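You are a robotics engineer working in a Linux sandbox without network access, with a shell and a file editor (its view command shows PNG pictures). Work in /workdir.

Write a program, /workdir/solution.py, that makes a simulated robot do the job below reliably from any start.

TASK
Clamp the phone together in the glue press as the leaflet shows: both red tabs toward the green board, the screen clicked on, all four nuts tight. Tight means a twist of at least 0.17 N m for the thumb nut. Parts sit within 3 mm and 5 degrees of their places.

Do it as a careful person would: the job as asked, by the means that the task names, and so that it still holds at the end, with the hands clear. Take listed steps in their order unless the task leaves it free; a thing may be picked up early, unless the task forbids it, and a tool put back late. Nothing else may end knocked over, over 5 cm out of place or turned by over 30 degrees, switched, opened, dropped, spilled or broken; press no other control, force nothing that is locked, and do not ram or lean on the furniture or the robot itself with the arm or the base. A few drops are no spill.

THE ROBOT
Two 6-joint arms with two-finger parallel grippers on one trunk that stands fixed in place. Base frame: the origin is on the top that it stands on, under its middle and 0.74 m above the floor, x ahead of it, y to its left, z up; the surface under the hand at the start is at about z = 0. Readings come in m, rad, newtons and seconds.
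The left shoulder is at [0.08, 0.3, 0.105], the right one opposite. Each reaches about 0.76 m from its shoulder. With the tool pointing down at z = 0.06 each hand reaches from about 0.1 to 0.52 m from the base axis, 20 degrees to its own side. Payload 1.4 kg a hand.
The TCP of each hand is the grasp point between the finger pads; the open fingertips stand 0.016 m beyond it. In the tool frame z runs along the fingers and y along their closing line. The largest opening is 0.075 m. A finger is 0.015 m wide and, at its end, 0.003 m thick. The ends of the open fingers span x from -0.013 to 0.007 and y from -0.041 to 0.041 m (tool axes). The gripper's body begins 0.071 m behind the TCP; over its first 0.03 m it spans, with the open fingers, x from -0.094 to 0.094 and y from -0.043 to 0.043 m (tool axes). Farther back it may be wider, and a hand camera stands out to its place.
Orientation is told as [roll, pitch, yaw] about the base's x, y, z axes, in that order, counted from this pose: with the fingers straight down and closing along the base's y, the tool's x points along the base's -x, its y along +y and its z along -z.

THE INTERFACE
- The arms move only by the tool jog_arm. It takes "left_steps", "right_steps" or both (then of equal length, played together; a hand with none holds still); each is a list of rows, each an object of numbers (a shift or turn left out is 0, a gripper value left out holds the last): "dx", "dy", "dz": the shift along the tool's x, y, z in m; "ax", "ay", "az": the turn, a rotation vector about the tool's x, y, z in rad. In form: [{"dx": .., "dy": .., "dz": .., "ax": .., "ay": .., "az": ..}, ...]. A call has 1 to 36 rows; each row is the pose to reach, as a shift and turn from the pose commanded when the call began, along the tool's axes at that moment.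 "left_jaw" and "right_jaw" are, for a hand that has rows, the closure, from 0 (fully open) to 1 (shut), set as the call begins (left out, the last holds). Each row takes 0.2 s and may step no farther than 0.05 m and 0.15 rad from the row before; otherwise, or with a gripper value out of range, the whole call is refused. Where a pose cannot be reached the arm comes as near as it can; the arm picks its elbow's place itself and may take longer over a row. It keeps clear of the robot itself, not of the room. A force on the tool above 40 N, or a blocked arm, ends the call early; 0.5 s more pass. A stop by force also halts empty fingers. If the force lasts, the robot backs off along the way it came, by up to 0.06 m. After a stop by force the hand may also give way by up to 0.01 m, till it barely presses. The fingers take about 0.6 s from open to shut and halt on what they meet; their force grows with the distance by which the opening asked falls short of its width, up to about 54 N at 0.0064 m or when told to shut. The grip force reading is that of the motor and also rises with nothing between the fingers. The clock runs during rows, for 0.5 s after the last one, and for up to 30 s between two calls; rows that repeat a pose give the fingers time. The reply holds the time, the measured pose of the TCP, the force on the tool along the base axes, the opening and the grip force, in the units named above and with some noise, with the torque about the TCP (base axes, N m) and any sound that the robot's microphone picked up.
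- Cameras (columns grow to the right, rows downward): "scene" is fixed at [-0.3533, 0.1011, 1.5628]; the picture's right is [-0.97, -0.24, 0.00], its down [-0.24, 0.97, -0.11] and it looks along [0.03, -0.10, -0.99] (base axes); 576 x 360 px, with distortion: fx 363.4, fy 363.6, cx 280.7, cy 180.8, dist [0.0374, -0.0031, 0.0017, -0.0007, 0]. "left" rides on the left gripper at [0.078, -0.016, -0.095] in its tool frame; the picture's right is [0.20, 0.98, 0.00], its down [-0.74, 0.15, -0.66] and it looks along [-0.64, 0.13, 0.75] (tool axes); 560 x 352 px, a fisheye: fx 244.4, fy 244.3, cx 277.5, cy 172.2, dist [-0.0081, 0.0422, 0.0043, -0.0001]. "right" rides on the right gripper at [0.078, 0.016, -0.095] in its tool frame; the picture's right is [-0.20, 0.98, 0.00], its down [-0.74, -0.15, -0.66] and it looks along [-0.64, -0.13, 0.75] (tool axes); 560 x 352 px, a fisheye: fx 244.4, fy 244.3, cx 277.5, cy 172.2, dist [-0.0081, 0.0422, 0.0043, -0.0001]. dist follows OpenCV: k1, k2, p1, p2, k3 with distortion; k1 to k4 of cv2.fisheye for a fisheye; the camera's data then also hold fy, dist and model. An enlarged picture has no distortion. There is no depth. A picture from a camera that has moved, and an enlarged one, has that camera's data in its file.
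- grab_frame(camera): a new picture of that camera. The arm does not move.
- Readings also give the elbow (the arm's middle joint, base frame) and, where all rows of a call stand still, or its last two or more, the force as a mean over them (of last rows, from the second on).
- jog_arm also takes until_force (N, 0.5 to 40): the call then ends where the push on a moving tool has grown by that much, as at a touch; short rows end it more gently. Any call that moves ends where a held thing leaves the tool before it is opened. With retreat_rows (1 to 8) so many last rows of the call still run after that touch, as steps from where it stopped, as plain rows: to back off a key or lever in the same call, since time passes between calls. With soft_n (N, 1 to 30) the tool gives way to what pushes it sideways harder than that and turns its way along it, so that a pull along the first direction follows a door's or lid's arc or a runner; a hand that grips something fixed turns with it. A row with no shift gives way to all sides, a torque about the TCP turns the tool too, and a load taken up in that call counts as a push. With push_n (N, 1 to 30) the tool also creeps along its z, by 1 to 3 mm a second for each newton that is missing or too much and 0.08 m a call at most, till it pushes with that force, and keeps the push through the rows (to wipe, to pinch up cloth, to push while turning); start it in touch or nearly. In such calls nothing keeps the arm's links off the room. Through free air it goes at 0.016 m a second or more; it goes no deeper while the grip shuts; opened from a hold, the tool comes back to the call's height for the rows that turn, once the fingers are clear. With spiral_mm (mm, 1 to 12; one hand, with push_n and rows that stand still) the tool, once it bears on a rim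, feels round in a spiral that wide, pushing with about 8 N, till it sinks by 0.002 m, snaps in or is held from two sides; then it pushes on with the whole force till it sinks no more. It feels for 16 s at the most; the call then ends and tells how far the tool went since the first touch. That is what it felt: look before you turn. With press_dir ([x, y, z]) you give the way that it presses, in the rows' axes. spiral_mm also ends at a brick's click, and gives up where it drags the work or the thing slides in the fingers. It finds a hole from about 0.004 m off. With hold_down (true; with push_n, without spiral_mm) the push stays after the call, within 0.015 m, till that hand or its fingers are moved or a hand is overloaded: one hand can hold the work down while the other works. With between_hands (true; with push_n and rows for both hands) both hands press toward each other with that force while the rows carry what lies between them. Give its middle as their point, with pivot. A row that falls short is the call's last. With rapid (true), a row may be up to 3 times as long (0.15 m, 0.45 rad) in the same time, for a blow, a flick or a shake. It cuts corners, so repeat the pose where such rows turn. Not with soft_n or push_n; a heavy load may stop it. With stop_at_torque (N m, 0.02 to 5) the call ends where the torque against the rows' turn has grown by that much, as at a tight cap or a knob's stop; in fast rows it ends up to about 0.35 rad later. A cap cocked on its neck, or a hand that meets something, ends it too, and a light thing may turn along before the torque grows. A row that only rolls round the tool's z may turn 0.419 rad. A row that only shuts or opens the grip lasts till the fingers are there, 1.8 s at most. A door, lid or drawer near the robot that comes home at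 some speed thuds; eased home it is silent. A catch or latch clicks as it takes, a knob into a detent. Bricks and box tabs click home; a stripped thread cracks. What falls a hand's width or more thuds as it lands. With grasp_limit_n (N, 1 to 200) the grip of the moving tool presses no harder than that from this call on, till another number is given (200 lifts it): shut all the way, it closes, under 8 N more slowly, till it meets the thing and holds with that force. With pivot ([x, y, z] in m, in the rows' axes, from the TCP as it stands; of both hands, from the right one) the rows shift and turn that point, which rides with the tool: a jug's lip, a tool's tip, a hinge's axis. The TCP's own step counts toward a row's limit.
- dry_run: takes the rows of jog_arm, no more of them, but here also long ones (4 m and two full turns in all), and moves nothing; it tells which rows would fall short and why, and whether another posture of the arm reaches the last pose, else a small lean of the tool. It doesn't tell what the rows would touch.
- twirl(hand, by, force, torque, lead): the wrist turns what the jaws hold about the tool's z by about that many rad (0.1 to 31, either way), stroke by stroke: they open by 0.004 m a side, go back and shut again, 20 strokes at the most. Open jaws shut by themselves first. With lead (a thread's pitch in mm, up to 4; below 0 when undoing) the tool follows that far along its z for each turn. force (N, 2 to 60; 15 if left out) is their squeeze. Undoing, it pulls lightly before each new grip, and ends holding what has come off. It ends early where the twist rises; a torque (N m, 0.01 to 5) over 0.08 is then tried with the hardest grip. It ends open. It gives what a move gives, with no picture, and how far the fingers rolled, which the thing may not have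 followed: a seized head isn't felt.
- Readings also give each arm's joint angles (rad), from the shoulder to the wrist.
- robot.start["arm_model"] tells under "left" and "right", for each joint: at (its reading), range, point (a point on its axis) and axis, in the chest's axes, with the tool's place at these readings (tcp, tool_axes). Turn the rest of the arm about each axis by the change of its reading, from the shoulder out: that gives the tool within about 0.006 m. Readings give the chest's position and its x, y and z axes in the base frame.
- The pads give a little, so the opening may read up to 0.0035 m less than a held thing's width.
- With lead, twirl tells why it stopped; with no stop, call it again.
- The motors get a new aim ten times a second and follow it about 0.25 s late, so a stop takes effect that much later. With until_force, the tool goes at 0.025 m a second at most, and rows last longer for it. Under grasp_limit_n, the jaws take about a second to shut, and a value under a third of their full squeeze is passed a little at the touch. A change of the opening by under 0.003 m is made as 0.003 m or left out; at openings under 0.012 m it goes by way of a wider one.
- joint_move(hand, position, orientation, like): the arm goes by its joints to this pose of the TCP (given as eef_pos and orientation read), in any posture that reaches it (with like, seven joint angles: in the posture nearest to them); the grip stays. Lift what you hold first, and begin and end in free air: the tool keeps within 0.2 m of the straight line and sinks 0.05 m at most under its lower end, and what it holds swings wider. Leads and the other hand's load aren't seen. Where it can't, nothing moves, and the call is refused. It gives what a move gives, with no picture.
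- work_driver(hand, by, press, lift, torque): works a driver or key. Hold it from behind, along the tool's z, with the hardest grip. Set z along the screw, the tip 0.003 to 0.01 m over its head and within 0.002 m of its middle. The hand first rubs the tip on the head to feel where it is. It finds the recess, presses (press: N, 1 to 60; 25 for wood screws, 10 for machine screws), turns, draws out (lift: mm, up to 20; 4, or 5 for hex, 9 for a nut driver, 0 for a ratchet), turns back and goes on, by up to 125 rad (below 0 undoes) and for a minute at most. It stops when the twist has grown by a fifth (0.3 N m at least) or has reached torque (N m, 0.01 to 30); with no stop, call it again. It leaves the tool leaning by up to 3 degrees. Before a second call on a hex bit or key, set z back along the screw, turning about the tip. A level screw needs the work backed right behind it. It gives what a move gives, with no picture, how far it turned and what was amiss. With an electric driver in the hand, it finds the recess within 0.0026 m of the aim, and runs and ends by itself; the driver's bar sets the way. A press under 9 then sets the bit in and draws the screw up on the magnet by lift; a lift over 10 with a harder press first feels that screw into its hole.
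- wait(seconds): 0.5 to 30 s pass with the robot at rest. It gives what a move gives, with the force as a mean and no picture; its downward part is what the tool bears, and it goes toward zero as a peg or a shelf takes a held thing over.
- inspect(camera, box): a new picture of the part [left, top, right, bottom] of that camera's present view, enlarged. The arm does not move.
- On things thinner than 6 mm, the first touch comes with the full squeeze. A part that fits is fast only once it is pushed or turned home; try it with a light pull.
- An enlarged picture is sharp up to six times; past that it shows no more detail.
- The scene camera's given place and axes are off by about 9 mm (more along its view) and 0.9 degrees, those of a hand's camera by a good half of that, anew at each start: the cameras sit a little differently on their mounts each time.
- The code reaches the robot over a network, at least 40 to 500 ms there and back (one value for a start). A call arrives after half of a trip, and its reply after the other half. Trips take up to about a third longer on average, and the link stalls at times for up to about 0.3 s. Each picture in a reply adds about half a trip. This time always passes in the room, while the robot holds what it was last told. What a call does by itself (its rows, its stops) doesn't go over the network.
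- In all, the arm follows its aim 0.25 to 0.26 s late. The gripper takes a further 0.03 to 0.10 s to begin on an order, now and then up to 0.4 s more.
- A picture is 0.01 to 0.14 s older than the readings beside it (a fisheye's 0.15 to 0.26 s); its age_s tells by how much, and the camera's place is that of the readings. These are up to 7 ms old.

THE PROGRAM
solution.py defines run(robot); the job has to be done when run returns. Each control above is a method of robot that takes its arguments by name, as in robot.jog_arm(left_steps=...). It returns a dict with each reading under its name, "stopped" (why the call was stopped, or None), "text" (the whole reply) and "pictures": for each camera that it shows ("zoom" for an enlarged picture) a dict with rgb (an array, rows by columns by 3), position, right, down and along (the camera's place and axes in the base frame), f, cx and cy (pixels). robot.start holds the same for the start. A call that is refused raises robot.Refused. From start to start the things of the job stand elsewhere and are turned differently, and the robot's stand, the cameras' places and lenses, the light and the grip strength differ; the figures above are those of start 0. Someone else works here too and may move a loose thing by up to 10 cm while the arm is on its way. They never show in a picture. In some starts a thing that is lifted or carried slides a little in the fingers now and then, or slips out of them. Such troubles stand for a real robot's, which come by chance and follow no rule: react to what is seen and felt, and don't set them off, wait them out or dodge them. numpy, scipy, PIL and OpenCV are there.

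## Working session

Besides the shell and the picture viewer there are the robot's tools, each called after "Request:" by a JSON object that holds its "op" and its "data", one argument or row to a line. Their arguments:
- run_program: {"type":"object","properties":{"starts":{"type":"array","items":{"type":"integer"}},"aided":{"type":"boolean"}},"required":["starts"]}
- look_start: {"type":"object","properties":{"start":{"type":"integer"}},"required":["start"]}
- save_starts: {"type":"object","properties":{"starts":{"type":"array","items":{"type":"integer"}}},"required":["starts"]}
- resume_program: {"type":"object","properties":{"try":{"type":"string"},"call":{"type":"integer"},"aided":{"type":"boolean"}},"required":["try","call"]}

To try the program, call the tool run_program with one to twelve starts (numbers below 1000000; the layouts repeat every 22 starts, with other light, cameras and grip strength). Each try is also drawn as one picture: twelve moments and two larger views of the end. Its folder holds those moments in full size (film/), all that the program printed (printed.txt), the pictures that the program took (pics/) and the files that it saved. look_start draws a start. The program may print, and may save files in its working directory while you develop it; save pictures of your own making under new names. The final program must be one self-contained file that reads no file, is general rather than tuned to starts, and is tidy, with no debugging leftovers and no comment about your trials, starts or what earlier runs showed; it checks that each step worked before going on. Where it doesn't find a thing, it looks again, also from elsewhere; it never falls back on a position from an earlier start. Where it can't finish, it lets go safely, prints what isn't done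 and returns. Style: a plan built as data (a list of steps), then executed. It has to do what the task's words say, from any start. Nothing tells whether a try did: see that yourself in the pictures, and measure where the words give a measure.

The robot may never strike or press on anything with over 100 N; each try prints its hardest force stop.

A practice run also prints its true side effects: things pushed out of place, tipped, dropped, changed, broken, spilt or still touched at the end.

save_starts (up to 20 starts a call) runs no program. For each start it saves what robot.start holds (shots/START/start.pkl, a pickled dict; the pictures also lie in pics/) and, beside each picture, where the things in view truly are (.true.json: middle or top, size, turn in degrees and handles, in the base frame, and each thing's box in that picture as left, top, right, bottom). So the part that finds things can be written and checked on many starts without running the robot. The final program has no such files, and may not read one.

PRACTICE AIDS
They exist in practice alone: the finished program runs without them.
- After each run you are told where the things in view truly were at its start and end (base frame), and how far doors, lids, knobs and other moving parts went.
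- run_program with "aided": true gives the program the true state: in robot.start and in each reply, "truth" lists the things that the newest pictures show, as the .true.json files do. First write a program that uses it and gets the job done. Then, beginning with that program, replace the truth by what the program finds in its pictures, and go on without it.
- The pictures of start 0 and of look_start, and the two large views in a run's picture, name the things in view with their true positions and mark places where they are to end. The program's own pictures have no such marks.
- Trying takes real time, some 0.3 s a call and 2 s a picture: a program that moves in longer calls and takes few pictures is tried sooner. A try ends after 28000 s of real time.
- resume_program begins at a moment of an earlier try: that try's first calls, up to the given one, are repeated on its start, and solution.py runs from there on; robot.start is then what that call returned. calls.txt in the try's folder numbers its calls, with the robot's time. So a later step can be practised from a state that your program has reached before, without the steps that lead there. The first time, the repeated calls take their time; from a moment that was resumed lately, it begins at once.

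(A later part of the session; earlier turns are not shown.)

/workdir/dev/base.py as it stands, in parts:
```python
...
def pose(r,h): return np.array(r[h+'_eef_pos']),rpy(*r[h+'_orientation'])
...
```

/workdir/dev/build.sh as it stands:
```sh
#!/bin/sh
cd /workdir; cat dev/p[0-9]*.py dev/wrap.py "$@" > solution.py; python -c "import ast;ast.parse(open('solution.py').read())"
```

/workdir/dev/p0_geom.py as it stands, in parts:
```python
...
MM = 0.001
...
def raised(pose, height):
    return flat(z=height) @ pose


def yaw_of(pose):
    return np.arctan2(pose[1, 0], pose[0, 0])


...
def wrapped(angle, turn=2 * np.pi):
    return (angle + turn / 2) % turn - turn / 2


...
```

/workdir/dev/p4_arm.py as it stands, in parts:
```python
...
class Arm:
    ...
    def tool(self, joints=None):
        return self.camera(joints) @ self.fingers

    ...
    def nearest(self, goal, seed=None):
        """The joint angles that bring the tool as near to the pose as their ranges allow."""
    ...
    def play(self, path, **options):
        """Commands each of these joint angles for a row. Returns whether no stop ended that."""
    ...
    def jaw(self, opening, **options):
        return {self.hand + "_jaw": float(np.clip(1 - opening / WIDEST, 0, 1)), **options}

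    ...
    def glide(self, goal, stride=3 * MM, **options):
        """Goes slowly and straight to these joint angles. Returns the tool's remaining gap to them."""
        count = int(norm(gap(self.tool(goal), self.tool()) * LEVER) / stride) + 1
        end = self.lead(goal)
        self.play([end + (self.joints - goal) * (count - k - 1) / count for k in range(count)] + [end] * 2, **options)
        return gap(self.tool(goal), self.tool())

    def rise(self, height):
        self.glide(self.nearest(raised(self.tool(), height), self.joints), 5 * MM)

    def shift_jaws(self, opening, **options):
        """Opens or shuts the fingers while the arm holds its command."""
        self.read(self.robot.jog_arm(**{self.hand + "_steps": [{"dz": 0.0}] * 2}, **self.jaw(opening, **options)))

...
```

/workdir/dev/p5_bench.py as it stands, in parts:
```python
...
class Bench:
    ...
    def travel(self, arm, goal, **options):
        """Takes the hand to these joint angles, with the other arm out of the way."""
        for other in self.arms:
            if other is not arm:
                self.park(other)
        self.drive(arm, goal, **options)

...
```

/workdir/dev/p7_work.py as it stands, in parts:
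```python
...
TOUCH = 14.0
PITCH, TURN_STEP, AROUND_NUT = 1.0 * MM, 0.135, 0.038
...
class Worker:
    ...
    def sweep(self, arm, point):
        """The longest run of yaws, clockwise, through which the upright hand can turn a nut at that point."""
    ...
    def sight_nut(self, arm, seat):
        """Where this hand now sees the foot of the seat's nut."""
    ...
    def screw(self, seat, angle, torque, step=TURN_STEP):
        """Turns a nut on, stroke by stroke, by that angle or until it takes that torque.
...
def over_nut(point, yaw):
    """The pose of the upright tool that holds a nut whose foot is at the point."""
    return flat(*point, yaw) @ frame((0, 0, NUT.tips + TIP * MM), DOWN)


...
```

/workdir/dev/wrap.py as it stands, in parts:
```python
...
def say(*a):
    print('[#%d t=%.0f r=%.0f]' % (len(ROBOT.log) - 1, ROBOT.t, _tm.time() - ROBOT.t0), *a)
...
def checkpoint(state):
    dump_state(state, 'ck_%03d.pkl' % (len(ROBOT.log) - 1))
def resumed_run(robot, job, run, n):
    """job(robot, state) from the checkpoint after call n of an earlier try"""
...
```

```bash
cd /workdir; cat dev/p7_work.py; cat dev/e10.py
```

```text
# ---------------------------------------------------------------- taking and putting

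TOUCH = 14.0
PITCH, TURN_STEP, AROUND_NUT = 1.0 * MM, 0.135, 0.038


class Seat:
    """A part's place in the press (mm, degrees).

    It first meets its guides at gate above that place, and is let go at drop above it. A seat
    that is on another part follows that part.
    """

    def __init__(self, kind, x, y, z, yaw, gate, drop=0.0, slack=2.2, on=None):
        self.kind, self.pose = kind, flat(x * MM, y * MM, z * MM, np.radians(yaw))
        self.gate, self.drop, self.slack, self.on = gate * MM, drop * MM, slack * MM, on
        self.thing = None


class Worker:
    """Carries out the steps of the plan."""

    def __init__(self, robot):
        self.robot, self.bench = robot, Bench(robot)
        self.planner = Planner(self.bench)

    def get_ready(self):
        bench = self.bench
        bench.find_press()
        for arm in sorted(bench.arms, key=lambda arm: arm.side * bench.press.pose[1, 3]):
            bench.calibrate(arm)

    def place_of(self, seat):
        """The seat's pose in the frame of the press."""
        if seat.on is None:
            return seat.pose
        below = inverse(self.bench.press.pose) @ seat.on.thing.pose
        return flat(*below[:2, 3], 0, yaw_of(below)) @ seat.pose

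    def choose(self, seat):
        """The next grasp that serves the seat, and whether it leads straight there."""
        bench, planner = self.bench, self.planner
        bench.search(seat.kind)
        goal = raised(bench.press.pose @ self.place_of(seat), seat.drop)
        goals, suits = planner.turns(seat.kind, goal), self.can_turn(goal) if seat.kind is NUT else lambda *_: True
        grasps = [grasp for thing in bench.loose(seat.kind) for grasp in [planner.direct(thing, goals, suits)] if grasp]
        grasp = min(grasps, key=lambda grasp: grasp.cost + 10 * len(self.lying_on(grasp.thing)), default=None)
        direct = grasp is not None
        for thing in bench.loose(seat.kind):
            grasp = grasp or planner.relay(thing, goals, suits)
        for _ in range(3):
            if grasp is None:
                break
            hindrances = self.lying_on(grasp.thing) + grasp.hindrances
            if direct:
                hindrances += [thing for thing in bench.loose() if thing is not grasp.thing
                               and min(thing.clearance(seat.kind.model, raised(goal, lift)) for lift in (0, 0.01)) < 3 * MM]
            if not hindrances:
                return grasp, direct
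            grasp, direct = planner.relay(hindrances[0]), False
        raise Trouble(f"there is no way to take the {seat.kind.name}")

    def lying_on(self, thing):
        """The loose things that would be lifted along with it."""
        model, top = thing.kind.model, carry(thing.pose, thing.kind.model.middle)[2]
        return [other for other in self.bench.loose() if carry(other.pose, other.kind.model.middle)[2] > top
                and other is not thing and min(other.clearance(model, raised(thing.pose, lift * MM)) for lift in (2, 4, 7)) < -0.5 * MM]

    def fetch(self, seat):
        """Ends with a thing for the seat in one hand, and returns the grasp. Clears the way as needed."""
        bench = self.bench
        grasp, direct = self.choose(seat)
        for _ in range(10):
            arm = grasp.arm
            say('plan', arm.hand, grasp.thing.kind.name, 'direct' if direct else 'relay to %s' % mm(gap(grasp.goal, np.eye(4))), 'cost %.2f' % grasp.cost, 'hold', mm(gap(grasp.hold, frame(axes=DOWN))), 'open', grasp.opening)
            above = bench.aloft(arm, arm.solve(grasp.thing.pose @ grasp.hold))
            bench.travel(arm, above, **arm.jaw(WIDEST))
            view = arm.look()
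            bench.notice(view)
            grasp, direct = self.choose(seat)
            if grasp.arm is arm and plainly_shows(view, grasp.thing.kind, grasp.thing.pose, bench.scene(grasp.thing)):
                self.take(grasp)
                if direct:
                    return grasp
                self.set_aside(arm, grasp.goal)
                grasp, direct = self.choose(seat)
        raise Trouble(f"the {seat.kind.name} could not be fetched")

    def take(self, grasp):
        """Looks closely at the thing from just above, comes down on it, and grips it."""
        bench, arm, thing, kind = self.bench, grasp.arm, grasp.thing, grasp.thing.kind
        self.planner.failures.append((kind, arm, thing.pose @ grasp.hold))
        lift = kind.model.high[2] - kind.tips + 0.009

        def aim(height):
            return arm.nearest(thing.pose @ raised(grasp.hold, height), arm.joints)

        bench.travel(arm, arm.nearest(thing.pose @ raised(grasp.hold, lift)), **arm.jaw(grasp.opening))
        view = arm.look(carry(thing.pose, kind.model.corners * 1.1 + np.sign(kind.model.corners) * 3 * MM))
        fit = fit_resting(view, kind, thing.pose, bench.scene(thing))
        if fit is None:
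            thing.merit = 0.0
            raise Trouble(f"the {kind.name} is not where it was")
        say('  close', round(fit.support, 2), fit.count, mm(gap(fit.pose, thing.pose)), 'at', mm(gap(fit.pose, np.eye(4))), 'f', round(view.f))
        thing.pose = fit.pose
        arm.glide(aim(lift - 4 * MM))
        miss = arm.glide(aim(0), 4 * MM, until_force=TOUCH)
        say('  down', mm(miss), arm.reply[arm.hand + '_contact_force'])
        if norm(miss[:3]) > 2 * MM:
            miss = arm.glide(aim(0), until_force=TOUCH)
            say('  down', mm(miss), arm.reply[arm.hand + '_contact_force'])
        if miss[2] < -3 * MM:
            raise Trouble(f"the fingers did not get down beside the {kind.name}")
        arm.shift_jaws(0, grasp_limit_n=kind.squeeze)
        arm.load, arm.grip = thing, squared(inverse(arm.tool()) @ thing.pose, grasp.grip)
        say('  grip', arm.opening, arm.reply[arm.hand + '_finger_force'], mm(gap(arm.grip, grasp.grip)))
        bench.check_load(arm)
        arm.rise(0.012)
        bench.check_load(arm)
        self.planner.failures.pop()

    def sight_load(self, arm, view):
        """Fits the held thing in a picture from its hand."""
        thing, tool = arm.load, arm.tool()
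        turn, fits = np.kron(np.eye(2), tool[:3, :3]), []
        for size in (1, 4, 10):
            spread = np.array([1.2 * MM * size, 0.5 * MM, 1.2 * MM * size, 0.012, 0.03 * size, 0.012])
            fits.append(fit_closely([view], thing.kind.model, tool @ arm.grip, turn @ np.diag(spread ** 2) @ turn.T,
                                    self.bench.scene(thing), 3 * MM * size ** 0.7))
        fit = max(fits, key=lambda fit: fit.weight - 4 * fits.index(fit))
        say('  load', fits.index(fit), round(fit.support, 2), fit.count, mm(gap(inverse(tool) @ fit.pose, arm.grip)))
        if fit.support < 0.6 or fit.count < 25:
            raise Trouble(f"the {thing.kind.name} does not sit in the fingers as it should")
        arm.grip = inverse(tool) @ fit.pose

    def let_go(self, arm):
        thing, arm.load = arm.load, None
        thing.pose = arm.tool() @ arm.grip
        arm.shift_jaws(thing.kind.width + RELEASE)
        arm.rise(thing.kind.model.high[2] - thing.kind.tips + 0.006)
        return thing

    def set_aside(self, arm, spot):
        tool = spot @ inverse(arm.grip)
        self.bench.travel(arm, arm.nearest(raised(tool, 0.012)))
        arm.glide(arm.nearest(raised(tool, max(0.5 * MM, MM - arm.load.kind.tips)), arm.joints), until_force=TOUCH)
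        self.let_go(arm).pose = spot

    def survey_press(self, arm, around):
        """An enlarged picture around these points, and the pose in which this hand now sees the press."""
        whole, view = arm.look(), arm.look(around)
        press = self.bench.sight_press(arm, [view, whole])
        if press is None:
            raise Trouble("the press does not show where it should")
        return view, press

    def insert(self, grasp, seat):
        """Brings the held thing over its seat, lines it up by sight, and lowers it in. Returns where the seat is."""
        bench, arm = self.bench, grasp.arm
        place = inverse(bench.press.pose) @ raised(grasp.goal, -seat.drop)
        hover, press = seat.gate + 0.008, bench.press.pose

        def aim(height):
            goal = press @ raised(place, height)
            return arm.nearest(goal @ inverse(arm.grip), None if height == hover else arm.joints)

        def height_now():
            return (inverse(press @ place) @ arm.tool() @ arm.grip)[2, 3]

        for _ in range(5):
            bench.travel(arm, aim(hover))
            view, press = self.survey_press(arm, np.vstack([carry(arm.tool() @ arm.grip, seat.kind.model.corners),
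                                                            carry(press, press_marks(place))]))
            self.sight_load(arm, view)
            say('  off', mm(gap(arm.tool(aim(hover)), arm.tool())))
            if arm.solve(press @ place @ inverse(arm.grip), arm.joints) is None:
                break
            if norm(gap(arm.tool(aim(hover)), arm.tool()) * LEVER) > 5 * MM:
                continue
            arm.settle(aim(seat.gate + 4 * MM))
            say('  settled', mm(gap(arm.tool() @ arm.grip, press @ raised(place, seat.gate + 4 * MM))))
            for height in sorted({max(seat.gate - 4 * MM, seat.drop), seat.drop}, reverse=True):
                arm.glide(aim(height), 2 * MM, until_force=TOUCH)
                say('  lowered', round(height / MM, 1), mm(gap(arm.tool() @ arm.grip, press @ raised(place, height))), arm.reply[arm.hand + '_contact_force'])
                if height_now() > height + seat.slack:
                    arm.push(6, 2, spiral_mm=4)
                    say('  spiral', mm(gap(arm.tool() @ arm.grip, press @ place)))
                    break
            bench.check_load(arm)
            if height_now() < seat.drop + seat.slack:
                return press @ place
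        raise Trouble(f"the {seat.kind.name} does not go into its place")

    def seated(self, seat, thing, view, press):
        """Whether the view, which shows the press in that pose, shows the thing in its seat."""
        bench = self.bench
        shift = press @ inverse(bench.press.pose)
        place = min(self.planner.turns(seat.kind, bench.press.pose @ self.place_of(seat)),
                    key=lambda pose: norm(gap(pose, thing.pose)))
        fit = fit_resting(view, seat.kind, shift @ place, bench.scene(thing), 2 * MM)
        if fit is None:
            thing.merit = 0.0
            return False
        thing.pose = inverse(shift) @ fit.pose
        miss = gap(thing.pose, place)
        say('  seat', seat.kind.name, round(fit.support, 2), fit.count, mm(gap(inverse(bench.press.pose) @ thing.pose, inverse(bench.press.pose) @ place)))
        return norm(miss[:2]) < 2.2 * MM and abs(miss[2]) < 2 * MM and norm(miss[3:]) < 0.05

    def check_seat(self, arm, seat, thing):
        """Looks, from a second place if need be, whether the thing sits in its seat."""
        bench = self.bench
        for joints in itertools.chain([bench.aloft(arm, arm.joints)],
                                      itertools.islice(bench.viewpoints(arm, thing.pose[:3, 3], (0.2,)), 1)):
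            bench.travel(arm, joints, **arm.jaw(WIDEST))
            if self.seated(seat, thing, *self.survey_press(arm, carry(bench.press.pose, PRESS.model.corners * [0.9, 0.9, 1]))):
                thing.done, seat.thing = True, thing
                return
        raise Trouble(f"the {seat.kind.name} does not sit in its place")

    def fit_part(self, seat):
        grasp = self.fetch(seat)
        self.insert(grasp, seat)
        self.check_seat(grasp.arm, seat, self.let_go(grasp.arm))

    # The screen's clips

    def click(self, seat):
        """Presses on the middle of the screen with shut fingers until its clips snap."""
        bench, screen = self.bench, seat.thing
        tools = [levelled(screen.pose) @ frame((0, 0, SCREEN.model.high[2] + TIP * MM), rotation((0, 0, yaw)) @ DOWN)
                 for yaw in np.arange(8) * np.pi / 4]
        options = [(stance.cost + 0.4 * arm.parked + 0.1 * norm(gap(tool, arm.tool())), arm, tool)
                   for arm in bench.arms for tool in tools for stance in [self.planner.stance(arm, tool, screen, [0.0])] if stance]
        if not options:
            raise Trouble("the screen is out of reach")
        _, arm, tool = min(options, key=lambda option: option[0])
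        bench.travel(arm, arm.nearest(raised(tool, 0.012)), **arm.jaw(0, grasp_limit_n=20))
        arm.glide(arm.nearest(raised(tool, MM), arm.joints), until_force=TOUCH)
        for force in (12, 22, 26, 30):
            if not self.clicked():
                say('  pressed', mm(gap(arm.push(force, 14), tool)))
        arm.rise(0.015)
        if not self.clicked():
            raise Trouble("the screen has not clicked on")

    def clicked(self):
        return any(arm.snaps for arm in self.bench.arms)

    # The nuts

    def sweep(self, arm, point):
        """The longest run of yaws, clockwise, through which the upright hand can turn a nut at that point."""
        def free(yaw):
            joints = arm.solve(over_nut(point, yaw))
            return (joints is not None and arm.solve(raised(over_nut(point, yaw), 0.025), joints) is not None
                    and arm.spare(joints) > 0.04 and self.bench.room(arm, joints) > 0.01)

        yaws = arm.azimuth(point) + np.arange(2.2, -2.2, -TURN_STEP)
        return max((list(run) for good, run in itertools.groupby(yaws, free) if good), key=len, default=[])

    def can_turn(self, goal):
        """A test of whether a grasp leaves the hand upright at the goal, with room for a long first stroke."""
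        sweeps = {arm: self.sweep(arm, goal[:3, 3]) for arm in self.bench.arms}

        def suits(arm, goal, grip):
            yaw = yaw_of((goal @ inverse(grip))[:3, :3] @ DOWN)
            return tilt_of(grip) < 0.02 and any(abs(wrapped(yaw - free)) < TURN_STEP / 2 for free in sweeps[arm][:-14])

        return suits

    def stroke(self, arm, tool, point, angle, step=TURN_STEP, **options):
        """Turns the hand clockwise about the point, beginning in the pose tool. Returns whether nothing stopped it."""
        path = [arm.nearest(tool, arm.joints)]
        for share in np.linspace(0, 1, int(abs(angle) / step) + 2)[1:]:
            path.append(arm.nearest(spun(tool, point, -angle * share), path[-1]))
        return arm.play([arm.lead(b, a) for a, b in zip(path, path[1:])] + [path[-1]], **options)

    def start_nut(self, seat):
        """Sets a nut on the stud and turns it until a light pull shows that the thread holds it."""
        bench = self.bench
        grasp = self.fetch(seat)
        arm = grasp.arm
        for _ in range(4):
            place = self.insert(grasp, seat)
            point, tool = place[:3, 3], raised(place, -MM) @ inverse(arm.grip)
            angle = (yaw_of(tool[:3, :3] @ DOWN) - self.sweep(arm, point)[-1]) % (2 * np.pi)
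            self.stroke(arm, tool, point, angle, stop_at_torque=0.2)
            before = arm.tool()
            arm.rise(5 * MM)
            say('  pull', round(angle, 2), mm(gap(arm.tool(), before)), arm.reply[arm.hand + '_contact_force'], mm(gap(before @ arm.grip, place)))
            if gap(arm.tool(), before)[2] < 2.5 * MM:
                arm.relax()
                thing = self.let_go(arm)
                thing.pose = bench.press.pose @ seat.pose
                return self.check_seat(arm, seat, thing)
        raise Trouble("the nut does not catch its thread")

    def sight_nut(self, arm, seat):
        """Where this hand now sees the foot of the seat's nut."""
        bench, nut = self.bench, seat.thing
        view, press = self.survey_press(arm, np.vstack([carry(nut.pose, NUT.model.corners * 1.3), carry(bench.press.pose, press_marks(seat.pose))]))
        shift = press @ inverse(bench.press.pose)
        expected = shift @ flat(*(bench.press.pose @ seat.pose)[:2, 3], nut.pose[2, 3])
        fit = fit_closely([view], NUT.model, expected, [0.3 * MM, 0.3 * MM, 3 * MM, 0.003, 0.003, 0.001], bench.scene(nut))
        say('  nut', round(fit.support, 2), fit.count, mm(gap(fit.pose, expected)), 'z %.1f' % ((inverse(press) @ fit.pose)[2, 3] / MM))
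        if fit.support < 0.5:
            raise Trouble("a nut does not show on its stud")
        nut.pose = inverse(shift) @ fit.pose
        return fit.pose[:3, 3]

    def screw(self, seat, angle, torque, step=TURN_STEP):
        """Turns a nut on, stroke by stroke, by that angle or until it takes that torque.

        Returns how far it went, and whether the torque was reached.
        """
        bench, nut = self.bench, seat.thing
        sweeps = {arm: self.sweep(arm, nut.pose[:3, 3]) for arm in bench.arms}
        arm = max(bench.arms, key=lambda arm: min(len(sweeps[arm]), 22) - 6 * arm.parked)
        if len(sweeps[arm]) < 4:
            raise Trouble("a nut is out of reach")
        spare = max(0, len(sweeps[arm]) - 25) // 2
        first, length = sweeps[arm][spare], sweeps[arm][spare] - sweeps[arm][-1 - spare]
        bench.travel(arm, arm.nearest(raised(over_nut(nut.pose[:3, 3], first), 0.02)), **arm.jaw(AROUND_NUT))
        point, turned, tight = self.sight_nut(arm, seat), 0.0, False
        arm.glide(arm.nearest(over_nut(point, first), arm.joints), 4 * MM, until_force=TOUCH)
        while True:
            arm.shift_jaws(0, grasp_limit_n=NUT.squeeze)
            if abs(arm.opening - NUT.width) > 3 * MM:
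                raise Trouble("the fingers have missed the nut")
            start = arm.tool()
            tight = not self.stroke(arm, over_nut(point, first), point, min(length, angle - turned), step, stop_at_torque=torque)
            gone = wrapped(yaw_of(start) - yaw_of(arm.tool()) - 2) + 2
            turned, point = turned + gone, point - (0, 0, gone * PITCH / (2 * np.pi))
            say('  stroke %.2f of %.1f' % (gone, turned), arm.opening, mm(gap(start, over_nut(point, first)))[:3], mm(gap(arm.tool(), over_nut(point, first)))[:3], arm.reply[arm.hand + '_contact_force'], arm.reply[arm.hand + '_ft_torque'])
            arm.shift_jaws(AROUND_NUT)
            if tight or turned > angle - 0.3:
                break
            self.stroke(arm, over_nut(point, first - gone), point, -gone)
        nut.pose = raised(nut.pose, -turned * PITCH / (2 * np.pi))
        arm.rise(0.02)
        return turned, tight


def over_nut(point, yaw):
    """The pose of the upright tool that holds a nut whose foot is at the point."""
    return flat(*point, yaw) @ frame((0, 0, NUT.tips + TIP * MM), DOWN)


def squared(seen, planned):
    """The grip once the closing fingers have centred the thing and turned it to face them."""
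    step = gap(seen, planned)
    return nudged(planned, step * [1, 0, 1, 0, 1, 0])


def press_marks(place):
    """Points of the press around a place in it, that a picture of that place should take in."""
    points = np.array([(x, y, 0.02) for x in (-0.05, 0.05) for y in (-0.06, 0.06)])
    return points + [0.7, 0, 0] * place[:3, 3]


# ---------------------------------------------------------------- the plan

def make_seats():
    body = Seat(BODY, 0, 0, 20, 0, 18, 0.3)
    return [Seat(STOP, PIN_X, 0, 12, 90, 10.1), Seat(STOP, -PIN_X, 0, 12, -90, 10.1), body,
            Seat(BATTERY, -10.5, 0, 22, 0, 4.5, 0, 1.3, on=body), Seat(SCREEN, 0, 0, 28, 0, 10, 0.3, on=body),
            Seat(PAD, 0, 0, 29, 0, 9, 0.3), Seat(PLATE, 0, 0, 37, 0, 1, 0.5),
            Seat(BAR, STUD_X, 0, 43, 90, 16, 1), Seat(BAR, -STUD_X, 0, 43, 90, 16, 1),
            *(Seat(NUT, x * STUD_X, y * STUD_Y, 58.2, 0, 0.8) for x, y in ((1, 1), (-1, -1), (1, -1), (-1, 1)))]
def job(robot, state):
    global W
    W, _ = state; w = W; bench = w.bench; seats = make_seats()
    for a in bench.arms: a.snaps = 1
    for seat in seats[9:]:
        say('=====', seat.pose[:2, 3])
        w.start_nut(seat); checkpoint((w, seats))
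        w.screw(seat, 22, 0.12); checkpoint((w, seats))
def run(robot): resumed_run(robot, job, '012_start0', 258)
```

```bash
cd /workdir; ls runs; ls runs/013*; tail -60 runs/013*/printed.txt | cut -c1-220
```

```text
002_start1
003_start0
004_start0
005_start0
006_start0
007_start22
008_start12
008_start19
008_start7
008_start9
009_start12
010_start0
010_start12
011_start0
012_start0
013_start0
calls.txt
ck_282.pkl
ck_314.pkl
ck_339.pkl
ck_372.pkl
ck_397.pkl
ck_429.pkl
film
film.png
log.pkl
pics
printed.txt
solution.py
[#339 t=789 r=293]   seat thumb nut 0.95 103 [-0.41 -0.45 -0.38  0.44 -0.39 -0.  ]
[#343 t=798 r=301]   press 0.93 289 [-0.36  0.76  0.16  0.04 -0.    0.01] f 495
[#343 t=798 r=301]   nut 0.97 105 [-0.06 -0.29 -0.1   0.03  0.    0.  ] z 57.7
[#346 t=811 r=313]   stroke 3.37 of 3.4 0.0224 [-0.99  0.31 -2.08] [ 1.26 -0.81 -1.55] [1.9, 1.7, -4.5] [0.08, -0.08, -0.01]
[#350 t=826 r=331]   stroke 3.36 of 6.7 0.0228 [ 0.22 -0.36  0.27] [0.47 0.17 0.22] [1.7, 1.4, 0.4] [0.02, 0.02, 0.02]
[#354 t=843 r=346]   stroke 3.35 of 10.1 0.0224 [-0.05 -0.54 -0.43] [ 0.98 -0.33 -0.83] [-0.5, -2.0, 0.8] [0.12, -0.05, 0.08]
[#358 t=857 r=358]   stroke 3.36 of 13.4 0.0228 [-0.39 -0.17  0.47] [ 0.73 -0.3  -0.04] [2.0, 0.1, 2.4] [0.12, -0.04, 0.09]
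[#362 t=872 r=372]   stroke 3.36 of 16.8 0.0228 [-1.18  0.74  0.33] [ 1.7  -0.89  0.09] [1.4, 1.8, 0.1] [0.15, -0.08, 0.03]
[#366 t=888 r=389]   stroke 3.37 of 20.2 0.0224 [ 0.85 -0.71  1.03] [ 0.67 -0.21  0.22] [2.2, 1.2, 2.2] [-0.14, 0.04, 0.02]
[#370 t=902 r=404]   stroke 1.82 of 22.0 0.0228 [ 0.25 -0.65  0.07] [ 0.37 -0.58  0.13] [1.2, 2.4, 1.7] [0.04, 0.13, 0.06]
[#372 t=905 r=407] ===== [ 0.036  -0.0471]
[#372 t=905 r=408] plan right thumb nut direct cost 0.00 hold [ 0.    0.   19.5   0.    0.   90.01] open 0.0376
[#375 t=910 r=414] things GONE []
[#377 t=913 r=419]   close 0.87 89 [ 0.3   0.4   2.67 -0.28 -0.06 -0.  ] at [236.56  23.06   1.21   0.38  -0.05  -0.01] f 926
[#379 t=917 r=422]   down [ 0.1   0.51 -1.01 -0.19 -0.05  0.05] [-0.1, -0.5, 0.5]
[#380 t=919 r=424]   grip 0.0224 26.1 [0.23 0.   0.   0.   0.17 0.  ]
[#384 t=924 r=434]   press 0.94 223 [ 0.92 -0.33 -0.66 -0.07  0.15 -0.14] f 710
[#384 t=924 r=435]   load 0 0.91 70 [ 0.76 -0.11  0.4   0.07 -0.69  0.16]
[#384 t=924 r=435]   off [ 4.06 -1.07  2.37 -0.53  0.61 -0.17]
[#387 t=936 r=451]   settled [ 0.48  0.26  0.94 -0.03 -0.06 -0.14]
[#388 t=938 r=453]   lowered 0.0 [-0.95  0.46  0.26  0.    0.27  0.07] [2.5, 2.9, 7.1]
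[#390 t=943 r=462]   pull 2.05 [ 0.73 -1.23  2.18 -0.33 -0.2  -0.36] [-1.0, 2.1, -15.2] [  -0.59    0.35    0.11    0.05    0.21 -116.39]
[#397 t=950 r=469]   press 0.94 264 [ 0.89 -0.09 -0.04 -0.01  0.44 -0.1 ] f 473
[#397 t=950 r=470]   seat thumb nut 0.91 98 [ 0.07 -0.16 -0.5   0.3   0.09 -0.  ]
[#400 t=958 r=479]   press 0.88 278 [ 0.03  0.67  0.46 -0.12 -0.04  0.09] f 525
[#400 t=958 r=479]   nut 0.94 101 [ 0.05 -0.26 -0.24  0.    0.02 -0.  ] z 57.5
[#403 t=970 r=497]   stroke 3.35 of 3.4 0.0224 [ 0.72 -1.17 -1.23] [ 0.99 -1.09 -1.11] [0.3, 0.3, -0.3] [0.06, -0.16, 0.03]
[#407 t=985 r=525]   stroke 3.35 of 6.7 0.0228 [-0.4  -0.4   0.82] [ 0.6  -0.53  0.2 ] [2.4, 1.2, 0.4] [0.03, 0.06, 0.06]
[#411 t=1000 r=551]   stroke 3.35 of 10.1 0.0224 [-0.53 -0.03 -0.08] [ 0.42 -0.28 -0.5 ] [0.0, -0.9, 0.8] [0.14, -0.13, 0.05]
[#415 t=1015 r=573]   stroke 3.36 of 13.4 0.0224 [ 0.1  -0.5   0.43] [ 0.02 -0.08  0.07] [0.0, -0.5, 0.4] [0.11, -0.06, 0.1]
[#419 t=1030 r=590]   stroke 3.35 of 16.8 0.0228 [-0.17 -0.69  1.89] [ 0.2  -0.27  1.25] [1.3, -0.2, 1.2] [0.08, -0.08, 0.02]
[#423 t=1045 r=605]   stroke 3.36 of 20.1 0.0224 [-1.13 -0.05 -0.26] [ 0.96 -0.76 -0.4 ] [1.3, 0.3, -0.4] [0.05, -0.03, 0.03]
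[#427 t=1058 r=615]   stroke 1.84 of 22.0 0.0228 [-1.28  0.23  0.3 ] [ 1.37  0.22 -0.27] [-0.9, -1.4, 0.6] [0.14, 0.07, 0.04]
[#429 t=1061 r=618] ===== [-0.036   0.0471]
[#429 t=1061 r=626] plan right thumb nut relay to [360. -30.   0.   0.   0. -45.] cost 1.96 hold [  6.94  -2.87  19.97   5.5   27.64 -22.05] open 0.0376
[#432 t=1074 r=634] things GONE []
#434 jog_arm None right hand out of reach, approached as far as the arm can: row 2 (row 2: the arm would meet the robot's body; short by 0.007 m and 0.0 rad)
#436 jog_arm None right hand out of reach, approached as far as the arm can: row 1 (row 1: the arm would meet the robot's body; short by 0.021 m and 0.017 rad)
Traceback (most recent call last):
  File "solution.py", line 1853, in resumed_run
    try: job(ROBOT, load_state(d + 'ck_%03d.pkl' % n))
         ~~~^^^^^^^^^^^^^^^^^^^^^^^^^^^^^^^^^^^^^^^^^^
  File "solution.py", line 1865, in job
    w.start_nut(seat); checkpoint((w, seats))
    ~~~~~~~~~~~^^^^^^
  File "solution.py", line 1690, in start_nut
    grasp = self.fetch(seat)
  File "solution.py", line 1491, in fetch
    self.take(grasp)
    ~~~~~~~~~^^^^^^^
  File "solution.py", line 1507, in take
    bench.travel(arm, arm.nearest(thing.pose @ raised(grasp.hold, lift)), **arm.jaw(grasp.opening))
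    ~~~~~~~~~~~~^^^^^^^^^^^^^^^^^^^^^^^^^^^^^^^^^^^^^^^^^^^^^^^^^^^^^^^^^^^^^^^^^^^^^^^^^^^^^^^^^^^
  File "solution.py", line 1050, in travel
    self.drive(arm, goal, **options)
    ~~~~~~~~~~^^^^^^^^^^^^^^^^^^^^^^
  File "solution.py", line 1063, in drive
    raise Trouble(f"the {arm.hand} arm did not get through")
<run_path>.Trouble: the right arm did not get through
[#437 t=1109 r=693] end
```

```bash
cd /workdir; cat dev/lab.py; cat tmp/t13.py; cat tmp/t6.py
```

```text
"""development helpers (not part of the solution)"""
import os,pickle,sys,time,glob,json
_D=os.path.dirname(os.path.abspath(__file__))
for _f in sorted(glob.glob(_D+'/p[0-9]*.py')): exec(compile(open(_f).read(),_f,'exec'))
np.set_printoptions(precision=4,suppress=True,linewidth=170)
def overlay(view,items,scene=(),k=1,reach=3,gain=1.3):
    im=np.clip(view.image[:,:,::-1]*gain,0,255).astype(np.uint8);im=cv2.resize(im,None,fx=k,fy=k,interpolation=cv2.INTER_CUBIC)
    for m,T in items:
        idx,n,off,cl=match_edges(view,m,T,[s for s in scene if s[1] is not T],reach)
        for p,o,c in zip(view.project(carry(T,m.points[idx])),off,cl):
            col=(0,255,0) if abs(o)<1.3 and c>.25 else (255,0,255)
            cv2.circle(im,tuple(((p+.5)*k*16-8).astype(int).tolist()),14,col,-1,cv2.LINE_AA,4)
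    return im
def tile(ims,cols,out='/workdir/tmp/a.png',size=None):
    if size: ims=[cv2.resize(a,(size,int(size*a.shape[0]/a.shape[1])),interpolation=cv2.INTER_AREA) for a in ims]
    W=max(a.shape[1] for a in ims);rows=[]
    for i in range(0,len(ims),cols):
        r=ims[i:i+cols];row=np.zeros((max(a.shape[0] for a in r),W*cols,3),np.uint8)
        for j,a in enumerate(r): row[:a.shape[0],j*W:j*W+a.shape[1]]=a
        rows.append(row)
    cv2.imwrite(out,np.vstack(rows))
def fit_params(build,par,free,obs,iters=4,verbose=True):
    """obs: list of [views,pose,spread,scene,expected(,variant)]; refines free entries of dict par"""
    from scipy.spatial import cKDTree
    for it in range(iters):
        cache={}
        def get(var):
            if var not in cache:
                m=build(par,*var);D=[];key=lambda a:np.c_[a.points,a.normals[0]*1e-3+a.normals[1]*1e-3,a.owner]
                for k in free:
                    q=dict(par);q[k]+=.01;m2=build(q,*var)
                    d,j=cKDTree(key(m2)).query(key(m));dd=(m2.points[j]-m.points)/.01
                    dd-=m.tangents*np.sum(dd*m.tangents,1)[:,None];dd[norm(dd)>3e-3]=0;D.append(dd)
                cache[var]=m,np.array(D)
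            return cache[var]
        H=np.eye(len(free))*1.;g=np.zeros(len(free));R=[]
        for o in obs:
            views,T,sp,scene,ex=o[:5];m,D=get(tuple(o[5:]));f=fit_pose(views,m,T,sp,scene,(6,4,3,2),ex);o[1]=T=f.pose
            A=[];b=[];w=[]
            for v in views:
                idx,n,off,cl=match_edges(v,m,T,scene,8 if it<iters-3 else 3);W=carry(T,m.points[idx]);L=carry(inverse(v.pose),W)
                pull=(np.c_[n,-np.sum(n*L[:,:2],1)/L[:,2]]*v.f/L[:,2:])@v.pose[:3,:3].T
                A.append(np.c_[pull,np.cross(W-T[:3,3],pull),np.einsum('kni,ni->nk',D[:,idx],pull@T[:3,:3])]);b.append(off);w.append(cl/(1+(off/(3 if it<iters-3 else .8))**2))
            A=np.vstack(A);b=np.concatenate(b);w=np.concatenate(w);N=A.T@(A*w[:,None]);r=A.T@(w*b);P=np.diag(1/np.square(sp));N[:6,:6]+=P;r[:6]+=P@gap(ex,T)
            S=N[6:,:6]@np.linalg.inv(N[:6,:6]);H+=N[6:,6:]-S@N[:6,6:];g+=r[6:]-S@r[:6];R.append(np.abs(b[w>.1]))
        d=np.linalg.solve(H,g)
        for k,x in zip(free,d): par[k]+=x
        if verbose and it in(0,iters-1): print('med %.3f'%np.median(np.concatenate(R)),' '.join('%s=%.2f(%.2f)'%(k,par[k],s) for k,s in zip(free,np.sqrt(np.diag(np.linalg.inv(H))))))
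    return par
def ortho(view,T,z,xr,yr,k=8,gamma=.6,grid=10,plane='xy'):
    xs=np.arange(xr[0],xr[1],1/k)+.5/k;ys=np.arange(yr[1],yr[0],-1/k)-.5/k;X,Y=np.meshgrid(xs,ys);Z=np.full(X.shape,z)
    P=np.stack({'xy':[X,Y,Z],'xz':[X,Z,Y],'yz':[Z,X,Y]}[plane],-1)*MM
    im=(255*(np.clip(sample(view.image,view.project(carry(T,P))),0,255)/255)**gamma)[:,:,::-1].astype(np.uint8).copy()
    for x in range(-200,200,grid):
        u=int((x-xr[0])*k);v=int((yr[1]-x)*k)
        cv2.line(im,(u,0),(u,8),(0,255,255));cv2.putText(im,str(x),(u-8,20),0,.35,(0,255,255));cv2.line(im,(0,v),(8,v),(0,255,255));cv2.putText(im,str(x),(9,v+4),0,.35,(0,255,255))
        for y in range(-200,200,grid): cv2.circle(im,(u,int((yr[1]-y)*k)),1,(0,255,255),-1)
    return im
exec(open(_D+'/wrap.py').read())
def load(run):
    return pickle.load(open(glob.glob('/workdir/runs/%s*/log.pkl'%run)[0],'rb'))
def truth(s):
    seen={}
    for f in glob.glob('/workdir/shots/%d/pics/000_*.true.json'%s):
        for t in json.load(open(f))['things']:
            c=t.get('centre') or t.get('top') or t.get('middle')
            if c: seen[(t['name'],tuple(c))]=t
    return seen
NAMES={'end stop':STOP,'open phone body':BODY,'slim battery':BATTERY,'replacement screen':SCREEN,'press pad':PAD,'pressure plate':PLATE,'clamp bar':BAR,'thumb nut':NUT}
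def true_poses(tr):
    out=[]
    for (name,c),t in tr.items():
        if name in NAMES:
            k=NAMES[name]; yaw=np.radians(t['yaw']+(90 if k in(STOP,BAR) else 0))
            T=flat(*c,yaw)@frame(-k.model.middle); out.append((k,T,t.get('tilt',0)))
    return out
def mkview(image,f,centre,fish,pose):
    v=View.__new__(View); v.image,v.f,v.centre,v.fisheye,v.pose=image,f,centre,fish,pose
    v.size=np.array(image.shape[1::-1]); v.hsv=cv2.cvtColor(image,cv2.COLOR_RGB2HSV); v.shades={}; return v
def replay(run,exp,upto=None):
    exec(open(_D+'/'+exp+'.py').read(),globals()); log=load(run); logged_run(None,job,old=log[:upto] if upto else log); return log
def record(run,exp,upto=None,quiet=True,src=None):
    """replays a run with its own solution.py and records the fits in enlarged pictures"""
    d=glob.glob('/workdir/runs/%s*/'%run)[0]; g={'__name__':'x'}
    exec(compile(open(src or d+'solution.py').read(),'sol','exec'),g)
    rec=[]; orig=g['fit_pose']
    def fp(views,model,start,spread,scene=(),reaches=(12,6,3,2),expected=None):
        f=orig(views,model,start,spread,scene,reaches,expected); v=views[0]
        if len(views)==1 and v.fisheye is None and g['ROBOT'].t>0:
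            nm=lambda m:next((k for k,x in g.items() if isinstance(x,g['Kind']) and x.model is m),None)
            rec.append(dict(n=len(g['ROBOT'].log)-1,kind=nm(model),caller=[fr.name for fr in __import__('traceback').extract_stack()[-4:-1]],start=start,pose=f.pose,spread=spread,reaches=reaches,support=f.support,count=f.count,
                 view=(v.image.astype(np.float16),v.f,v.centre,v.fisheye,v.pose),opening=[a.opening for a in g['W'].bench.arms if not a.parked][:1],fingers=v.riders[0][1] if v.riders else None,scene=[(nm(m),T) for m,T in scene]))
        return f
    g['fit_pose']=fp
    if quiet: g['say']=lambda *a:None
    log=load(run); init=g['Logged'].__init__
    g['Logged'].__init__=lambda s,robot,old=None,upto_=None:init(s,None,log[:upto] if upto else log,None)
    g['checkpoint']=lambda *a:None; g['run'](None)
    pickle.dump(rec,open('/workdir/tmp/rec_%s.pkl'%run,'wb')); return g
def recs(run):
    out=[]
    for r in pickle.load(open('/workdir/tmp/rec_%s.pkl'%run,'rb')):
        if r['kind'] is None: continue
        v=mkview(r['view'][0].astype(np.float32),*r['view'][1:]); v.riders=[(hand_model(round(r['opening'][0]*1e3)),r['fingers'])] if r['fingers'] is not None else ()
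        r['v']=v; r['K']=globals()[r['kind']]; r['sc']=[(globals()[k].model,T) for k,T in r['scene'] if k]; r['who']=next((c for c in r['caller'][::-1] if c not in('refit','<listcomp>','<genexpr>')),''); out.append(r)
    return out
import sys; sys.path.insert(0,'/workdir/dev'); from lab import *; import lab
log=load('013_start0')
class R: start=lab._unpack(log[0][2])
L,Rr=[Arm(R,h) for h in HANDS]
for n in (433,434,436,437):
    r=log[n][2]
    if 'left_eef_pos' not in r: continue
    L.read(r); Rr.read(r); T=Rr.chain(Rr.joints)[0]; P=carry(T,hand_model(38).shell)
    s,e=L.upper_arm(L.joints); d=e-s; al=np.clip((P-s)@d/(d@d),0,1); dist=norm(P-s-al[:,None]*d); i=dist.argmin()
    print(n,T[:3,3],Rr.joints,'upper',dist[i].round(3),al[i].round(2),hand_model(38).shell[i],'trunk',clearance(hand_model(38),T,TRUNK,np.eye(4)), 'hand',clearance(hand_model(38),T,hand_model(75),L.chain(L.joints)[0]))
for q in ([-1,-.2,1.9,1.35],[-1,0.1,2.0,0.95],[-1,0.0,1.95,1.1],[-1,.1,1.9,1.4],[-1,.2,1.8,1.45]):
    q=np.r_[q,np.pi/2,0]; print(q,L.chain(q)[0][:3,3],L.chain(q)[0][:3,2],L.upper_arm(q)[1],carry(L.chain(q)[0],hand_model(75).corners)[:,2].min())
import sys; sys.path.insert(0,'/workdir/dev'); from lab import *; import lab
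s=int(sys.argv[1]); V,P=pickle.load(open('/workdir/tmp/sv%d.pkl'%s,'rb')); log=load('008_start%d'%s)
class R: start=lab._unpack(log[0][2])
def job(robot):
    global w
    w=Worker(robot); b=w.bench; b.find_press(); b.press.pose=P; b.leaflet.pose=P@flat(y=.34)
    views=[mkview(*a[:5]) for a in V]
    for v,a in zip(views,V): v.riders=[(hand_model(75),inverse(v.pose)@a[5])]
    b.find_leaflet(views[:7]); b.notice(*views[:7]); b.notice(*views[7:])
    for arm in b.arms: arm.joints=np.array([arm.side*arm.axes[0,2],-.2,1.9,1.35,1.57,0]); arm.parked=True
    for seat in make_seats()+[Seat(NUT,36*a,47*c,52.2,0,7,5) for a,c in SIGNS]:
        if not b.loose(seat.kind): print('no',seat.kind.name); continue
        for k in range(3):
            grasp,direct=w.choose(seat)
            lab.say('plan', grasp.arm.hand, grasp.thing.kind.name, 'direct' if direct else 'relay to %s' % lab.mm(gap(grasp.goal, np.eye(4))), 'cost %.2f' % grasp.cost, 'hold', lab.mm(gap(grasp.hold, frame(axes=DOWN))), 'open', grasp.opening)
            grasp.thing.pose=grasp.goal
            if direct: grasp.thing.done=True; seat.thing=grasp.thing; break
    im=b.bare.reshape(360,-1).T[::-1,::-1].astype(np.uint8)*255
    cv2.imwrite('/workdir/tmp/a.png',cv2.resize(im,None,fx=3,fy=3,interpolation=0))
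lab.logged_run(None,job,old=log[:1])
```

```bash
cd /workdir; cat > dev/e11.py <<'EOF'
def curve(w, seat, top, squeeze=30):
    bench, nut = w.bench, seat.thing
    sweeps = {arm: w.sweep(arm, nut.pose[:3, 3]) for arm in bench.arms}
    arm = max(bench.arms, key=lambda arm: min(len(sweeps[arm]), 22) - 6 * arm.parked)
    first = sweeps[arm][2]
    bench.travel(arm, arm.nearest(raised(over_nut(nut.pose[:3, 3], first), 0.02)), **arm.jaw(AROUND_NUT))
    point = w.sight_nut(arm, seat)
    arm.glide(arm.nearest(over_nut(point, first), arm.joints), 4 * MM, until_force=TOUCH)
    say('  free', arm.reply[arm.hand + '_ft_torque'])
    arm.shift_jaws(0, grasp_limit_n=squeeze); start = arm.tool()
    for k in range(1, 26):
        q = arm.nearest(over_nut(point, first - 0.12 * k), arm.joints)
        arm.play([q] * 3)
        tq = arm.reply[arm.hand + '_ft_torque']
        say('  k %.2f gone %.3f' % (0.12 * k, wrapped(yaw_of(start) - yaw_of(arm.tool()) - 2) + 2), tq, arm.reply[arm.hand + '_contact_force'], arm.opening, arm.reply[arm.hand + '_finger_force'], arm.reply.get('heard'))
        if abs(tq[2]) > top: break
    arm.shift_jaws(AROUND_NUT); say('  open', arm.reply[arm.hand + '_ft_torque']); arm.rise(0.02)
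    w.sight_nut(arm, seat)
def job(robot, state):
    global W
    W, seats = state; w = W; bench = w.bench
    for seat in (seats[11], seats[9], seats[10]):
        say('=====', seat.pose[:2, 3])
        say(w.screw(seat, 18, 0.12))
    checkpoint((w, seats))
    curve(w, seats[11], 0.42)
    curve(w, seats[9], 0.3)
    checkpoint((w, seats))
def run(robot): resumed_run(robot, job, '013_start0', 429)
EOF
dev/build.sh dev/e11.py; tail -5 runs/013*/calls.txt
```

```text
433 1105.3 s jog_arm
434 1106.8 s jog_arm
435 1107.6 s joint_move
436 1108.4 s jog_arm
437 1109.1 s joint_move
```

Request:
{"op": "resume_program", "data": {
  "try": "013_start0",
  "call": 429
}}

```text
start 0: the program ran to its end; ended at 1358 s after 138 calls; force stops 0; side effects: none; picture: runs/014_start0/film.png
truly, at the start (base frame, m): end stop middle [0.433, -0.056, 0.013], turned 12.0 degrees; end stop middle [0.349, -0.11, 0.013], turned 180.0 degrees; open phone body middle [0.238, 0.121, 0.015], turned -91.0 degrees; slim battery middle [0.11, -0.015, 0.002], turned 87.0 degrees; press pad middle [0.247, -0.312, 0.016], turned -85.0 degrees; pressure plate middle [0.347, -0.294, 0.025], turned 83.0 degrees; clamp bar middle [0.411, -0.298, 0.017], turned 5.0 degrees; clamp bar middle [0.461, -0.293, 0.017], turned 5.0 degrees; replacement screen middle [0.334, 0.12, 0.013], turned -91.0 degrees; thumb nut middle [0.179, 0.006, 0.007], turned -65.0 degrees; thumb nut middle [0.089, 0.181, 0.007], turned 2.0 degrees; thumb nut middle [0.239, 0.024, 0.007], turned 79.0 degrees; thumb nut middle [0.151, -0.137, 0.007], turned 92.0 degrees; parts rest middle [0.349, -0.303, 0.006], turned -85.0 degrees; scrap tray middle [0.37, 0.41, 0.012], turned -90.0 degrees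; parts rest middle [0.331, 0.12, 0.006], turned -91.0 degrees
truly, at the end (base frame, m): end stop middle [0.265, -0.157, 0.025], turned -90.0 degrees; end stop middle [0.265, -0.024, 0.026], turned 90.0 degrees; pressure plate middle [0.264, -0.09, 0.05], turned 90.0 degrees; clamp bar middle [0.264, -0.127, 0.048], turned -90.0 degrees; clamp bar middle [0.265, -0.054, 0.049], turned 90.0 degrees; thumb nut middle [0.218, -0.054, 0.059], turned 103.0 degrees; thumb nut middle [0.089, 0.181, 0.007], turned 2.0 degrees; thumb nut middle [0.218, -0.126, 0.059], turned 63.0 degrees; thumb nut middle [0.312, -0.126, 0.061], turned -169.0 degrees; cracked lcd middle [0.24, 0.42, 0.015], turned -90.0 degrees; cover thumb screw middle [0.255, 0.557, 0.044], turned -90.0 degrees; parts rest middle [0.24, 0.42, 0.006], turned -90.0 degrees; parts rest middle [0.349, -0.303, 0.006], turned -85.0 degrees; handset back cover middle [0.255, 0.61, 0.038], turned -90.0 degrees; handset chassis middle [0.255, 0.61, 0.028], turned -90.0 degrees; handset front cover middle [0.255, 0.61, 0.03], turned -90.0 degrees
.0228 26.4 None
[#540 t=1327 r=802]   k 0.24 gone 0.214 [-0.04, 0.04, 0.15] [-2.5, -1.2, -2.7] 0.0228 27.4 None
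[#541 t=1328 r=808]   k 0.36 gone 0.339 [-0.01, 0.05, 0.13] [-1.2, -1.5, 0.3] 0.0231 27.9 None
[#542 t=1330 r=814]   k 0.48 gone 0.464 [-0.07, 0.12, 0.05] [-1.8, -1.5, -0.5] 0.0228 26.9 None
[#543 t=1331 r=822]   k 0.60 gone 0.590 [0.05, -0.09, 0.1] [-1.7, -1.8, 0.1] 0.0224 31.9 None
[#544 t=1332 r=826]   k 0.72 gone 0.691 [0.08, -0.02, 0.22] [-2.7, -2.8, -1.7] 0.0224 32.1 None
[#545 t=1334 r=831]   k 0.84 gone 0.808 [-0.01, 0.1, 0.23] [-1.9, -1.2, 0.2] 0.0224 32.6 None
[#546 t=1335 r=834]   k 0.96 gone 0.929 [-0.01, 0.06, 0.19] [-2.4, -2.1, -2.3] 0.0228 34.0 None
[#547 t=1336 r=837]   k 1.08 gone 1.061 [-0.03, -0.06, 0.02] [-2.2, -1.0, -0.5] 0.0228 32.3 None
[#548 t=1338 r=839]   k 1.20 gone 1.171 [0.0, 0.03, 0.19] [-1.3, -1.7, -1.1] 0.0228 31.9 None
[#549 t=1339 r=844]   k 1.32 gone 1.299 [0.02, 0.05, 0.1] [-2.1, -1.2, -0.2] 0.0228 31.0 None
[#550 t=1340 r=847]   k 1.44 gone 1.416 [0.0, 0.04, 0.11] [0.3, 0.2, 1.6] 0.0224 29.5 None
[#551 t=1341 r=850]   k 1.56 gone 1.530 [0.13, 0.04, 0.2] [-2.4, -2.3, -0.2] 0.0224 30.0 None
[#552 t=1342 r=852]   k 1.68 gone 1.650 [-0.02, 0.03, 0.22] [-1.2, -2.0, 0.1] 0.0224 31.1 None
[#553 t=1343 r=857]   k 1.80 gone 1.772 [-0.08, -0.09, 0.26] [-2.2, 0.1, -0.2] 0.0228 32.0 None
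[#554 t=1345 r=861]   k 1.92 gone 1.900 [0.05, 0.04, 0.16] [-3.6, -2.2, 0.2] 0.0228 32.7 None
[#555 t=1346 r=865]   k 2.04 gone 2.020 [-0.2, 0.01, -0.08] [2.8, 2.8, 3.3] 0.0228 32.3 None
[#556 t=1347 r=868]   k 2.16 gone 2.146 [0.0, 0.05, 0.08] [2.9, 1.7, 0.6] 0.0224 30.5 None
[#557 t=1348 r=873]   k 2.28 gone 2.252 [0.01, 0.07, 0.2] [3.2, 1.6, 1.8] 0.0224 29.1 None
[#558 t=1349 r=879]   k 2.40 gone 2.368 [-0.03, 0.02, 0.25] [3.5, 2.6, 1.5] 0.0224 29.9 None
[#559 t=1350 r=885]   k 2.52 gone 2.491 [-0.05, 0.09, 0.24] [2.8, 2.8, 2.1] 0.0228 31.2 None
[#560 t=1352 r=888]   k 2.64 gone 2.614 [0.1, 0.01, 0.16] [3.0, 1.1, 1.1] 0.0228 31.9 None
[#561 t=1353 r=891]   k 2.76 gone 2.741 [0.1, 0.02, 0.1] [2.0, 0.6, 1.8] 0.0228 32.4 None
[#562 t=1354 r=895]   k 2.88 gone 2.865 [0.12, -0.03, 0.01] [-3.3, -0.8, 0.4] 0.0228 30.8 None
[#563 t=1355 r=899]   k 3.00 gone 2.977 [0.07, 0.03, -0.09] [2.2, -0.1, 6.1] 0.0224 30.0 None
[#564 t=1356 r=901]   open [-0.01, 0.03, 0.04]
[#567 t=1358 r=905]   press 0.9 233 [-0.03 -0.11  0.36  0.12 -0.22  0.16] f 490
[#567 t=1358 r=905]   nut 0.93 100 [ 0.09  0.13 -0.54  0.   -0.01  0.  ] z 53.6
[#567 t=1358 r=905] end
```

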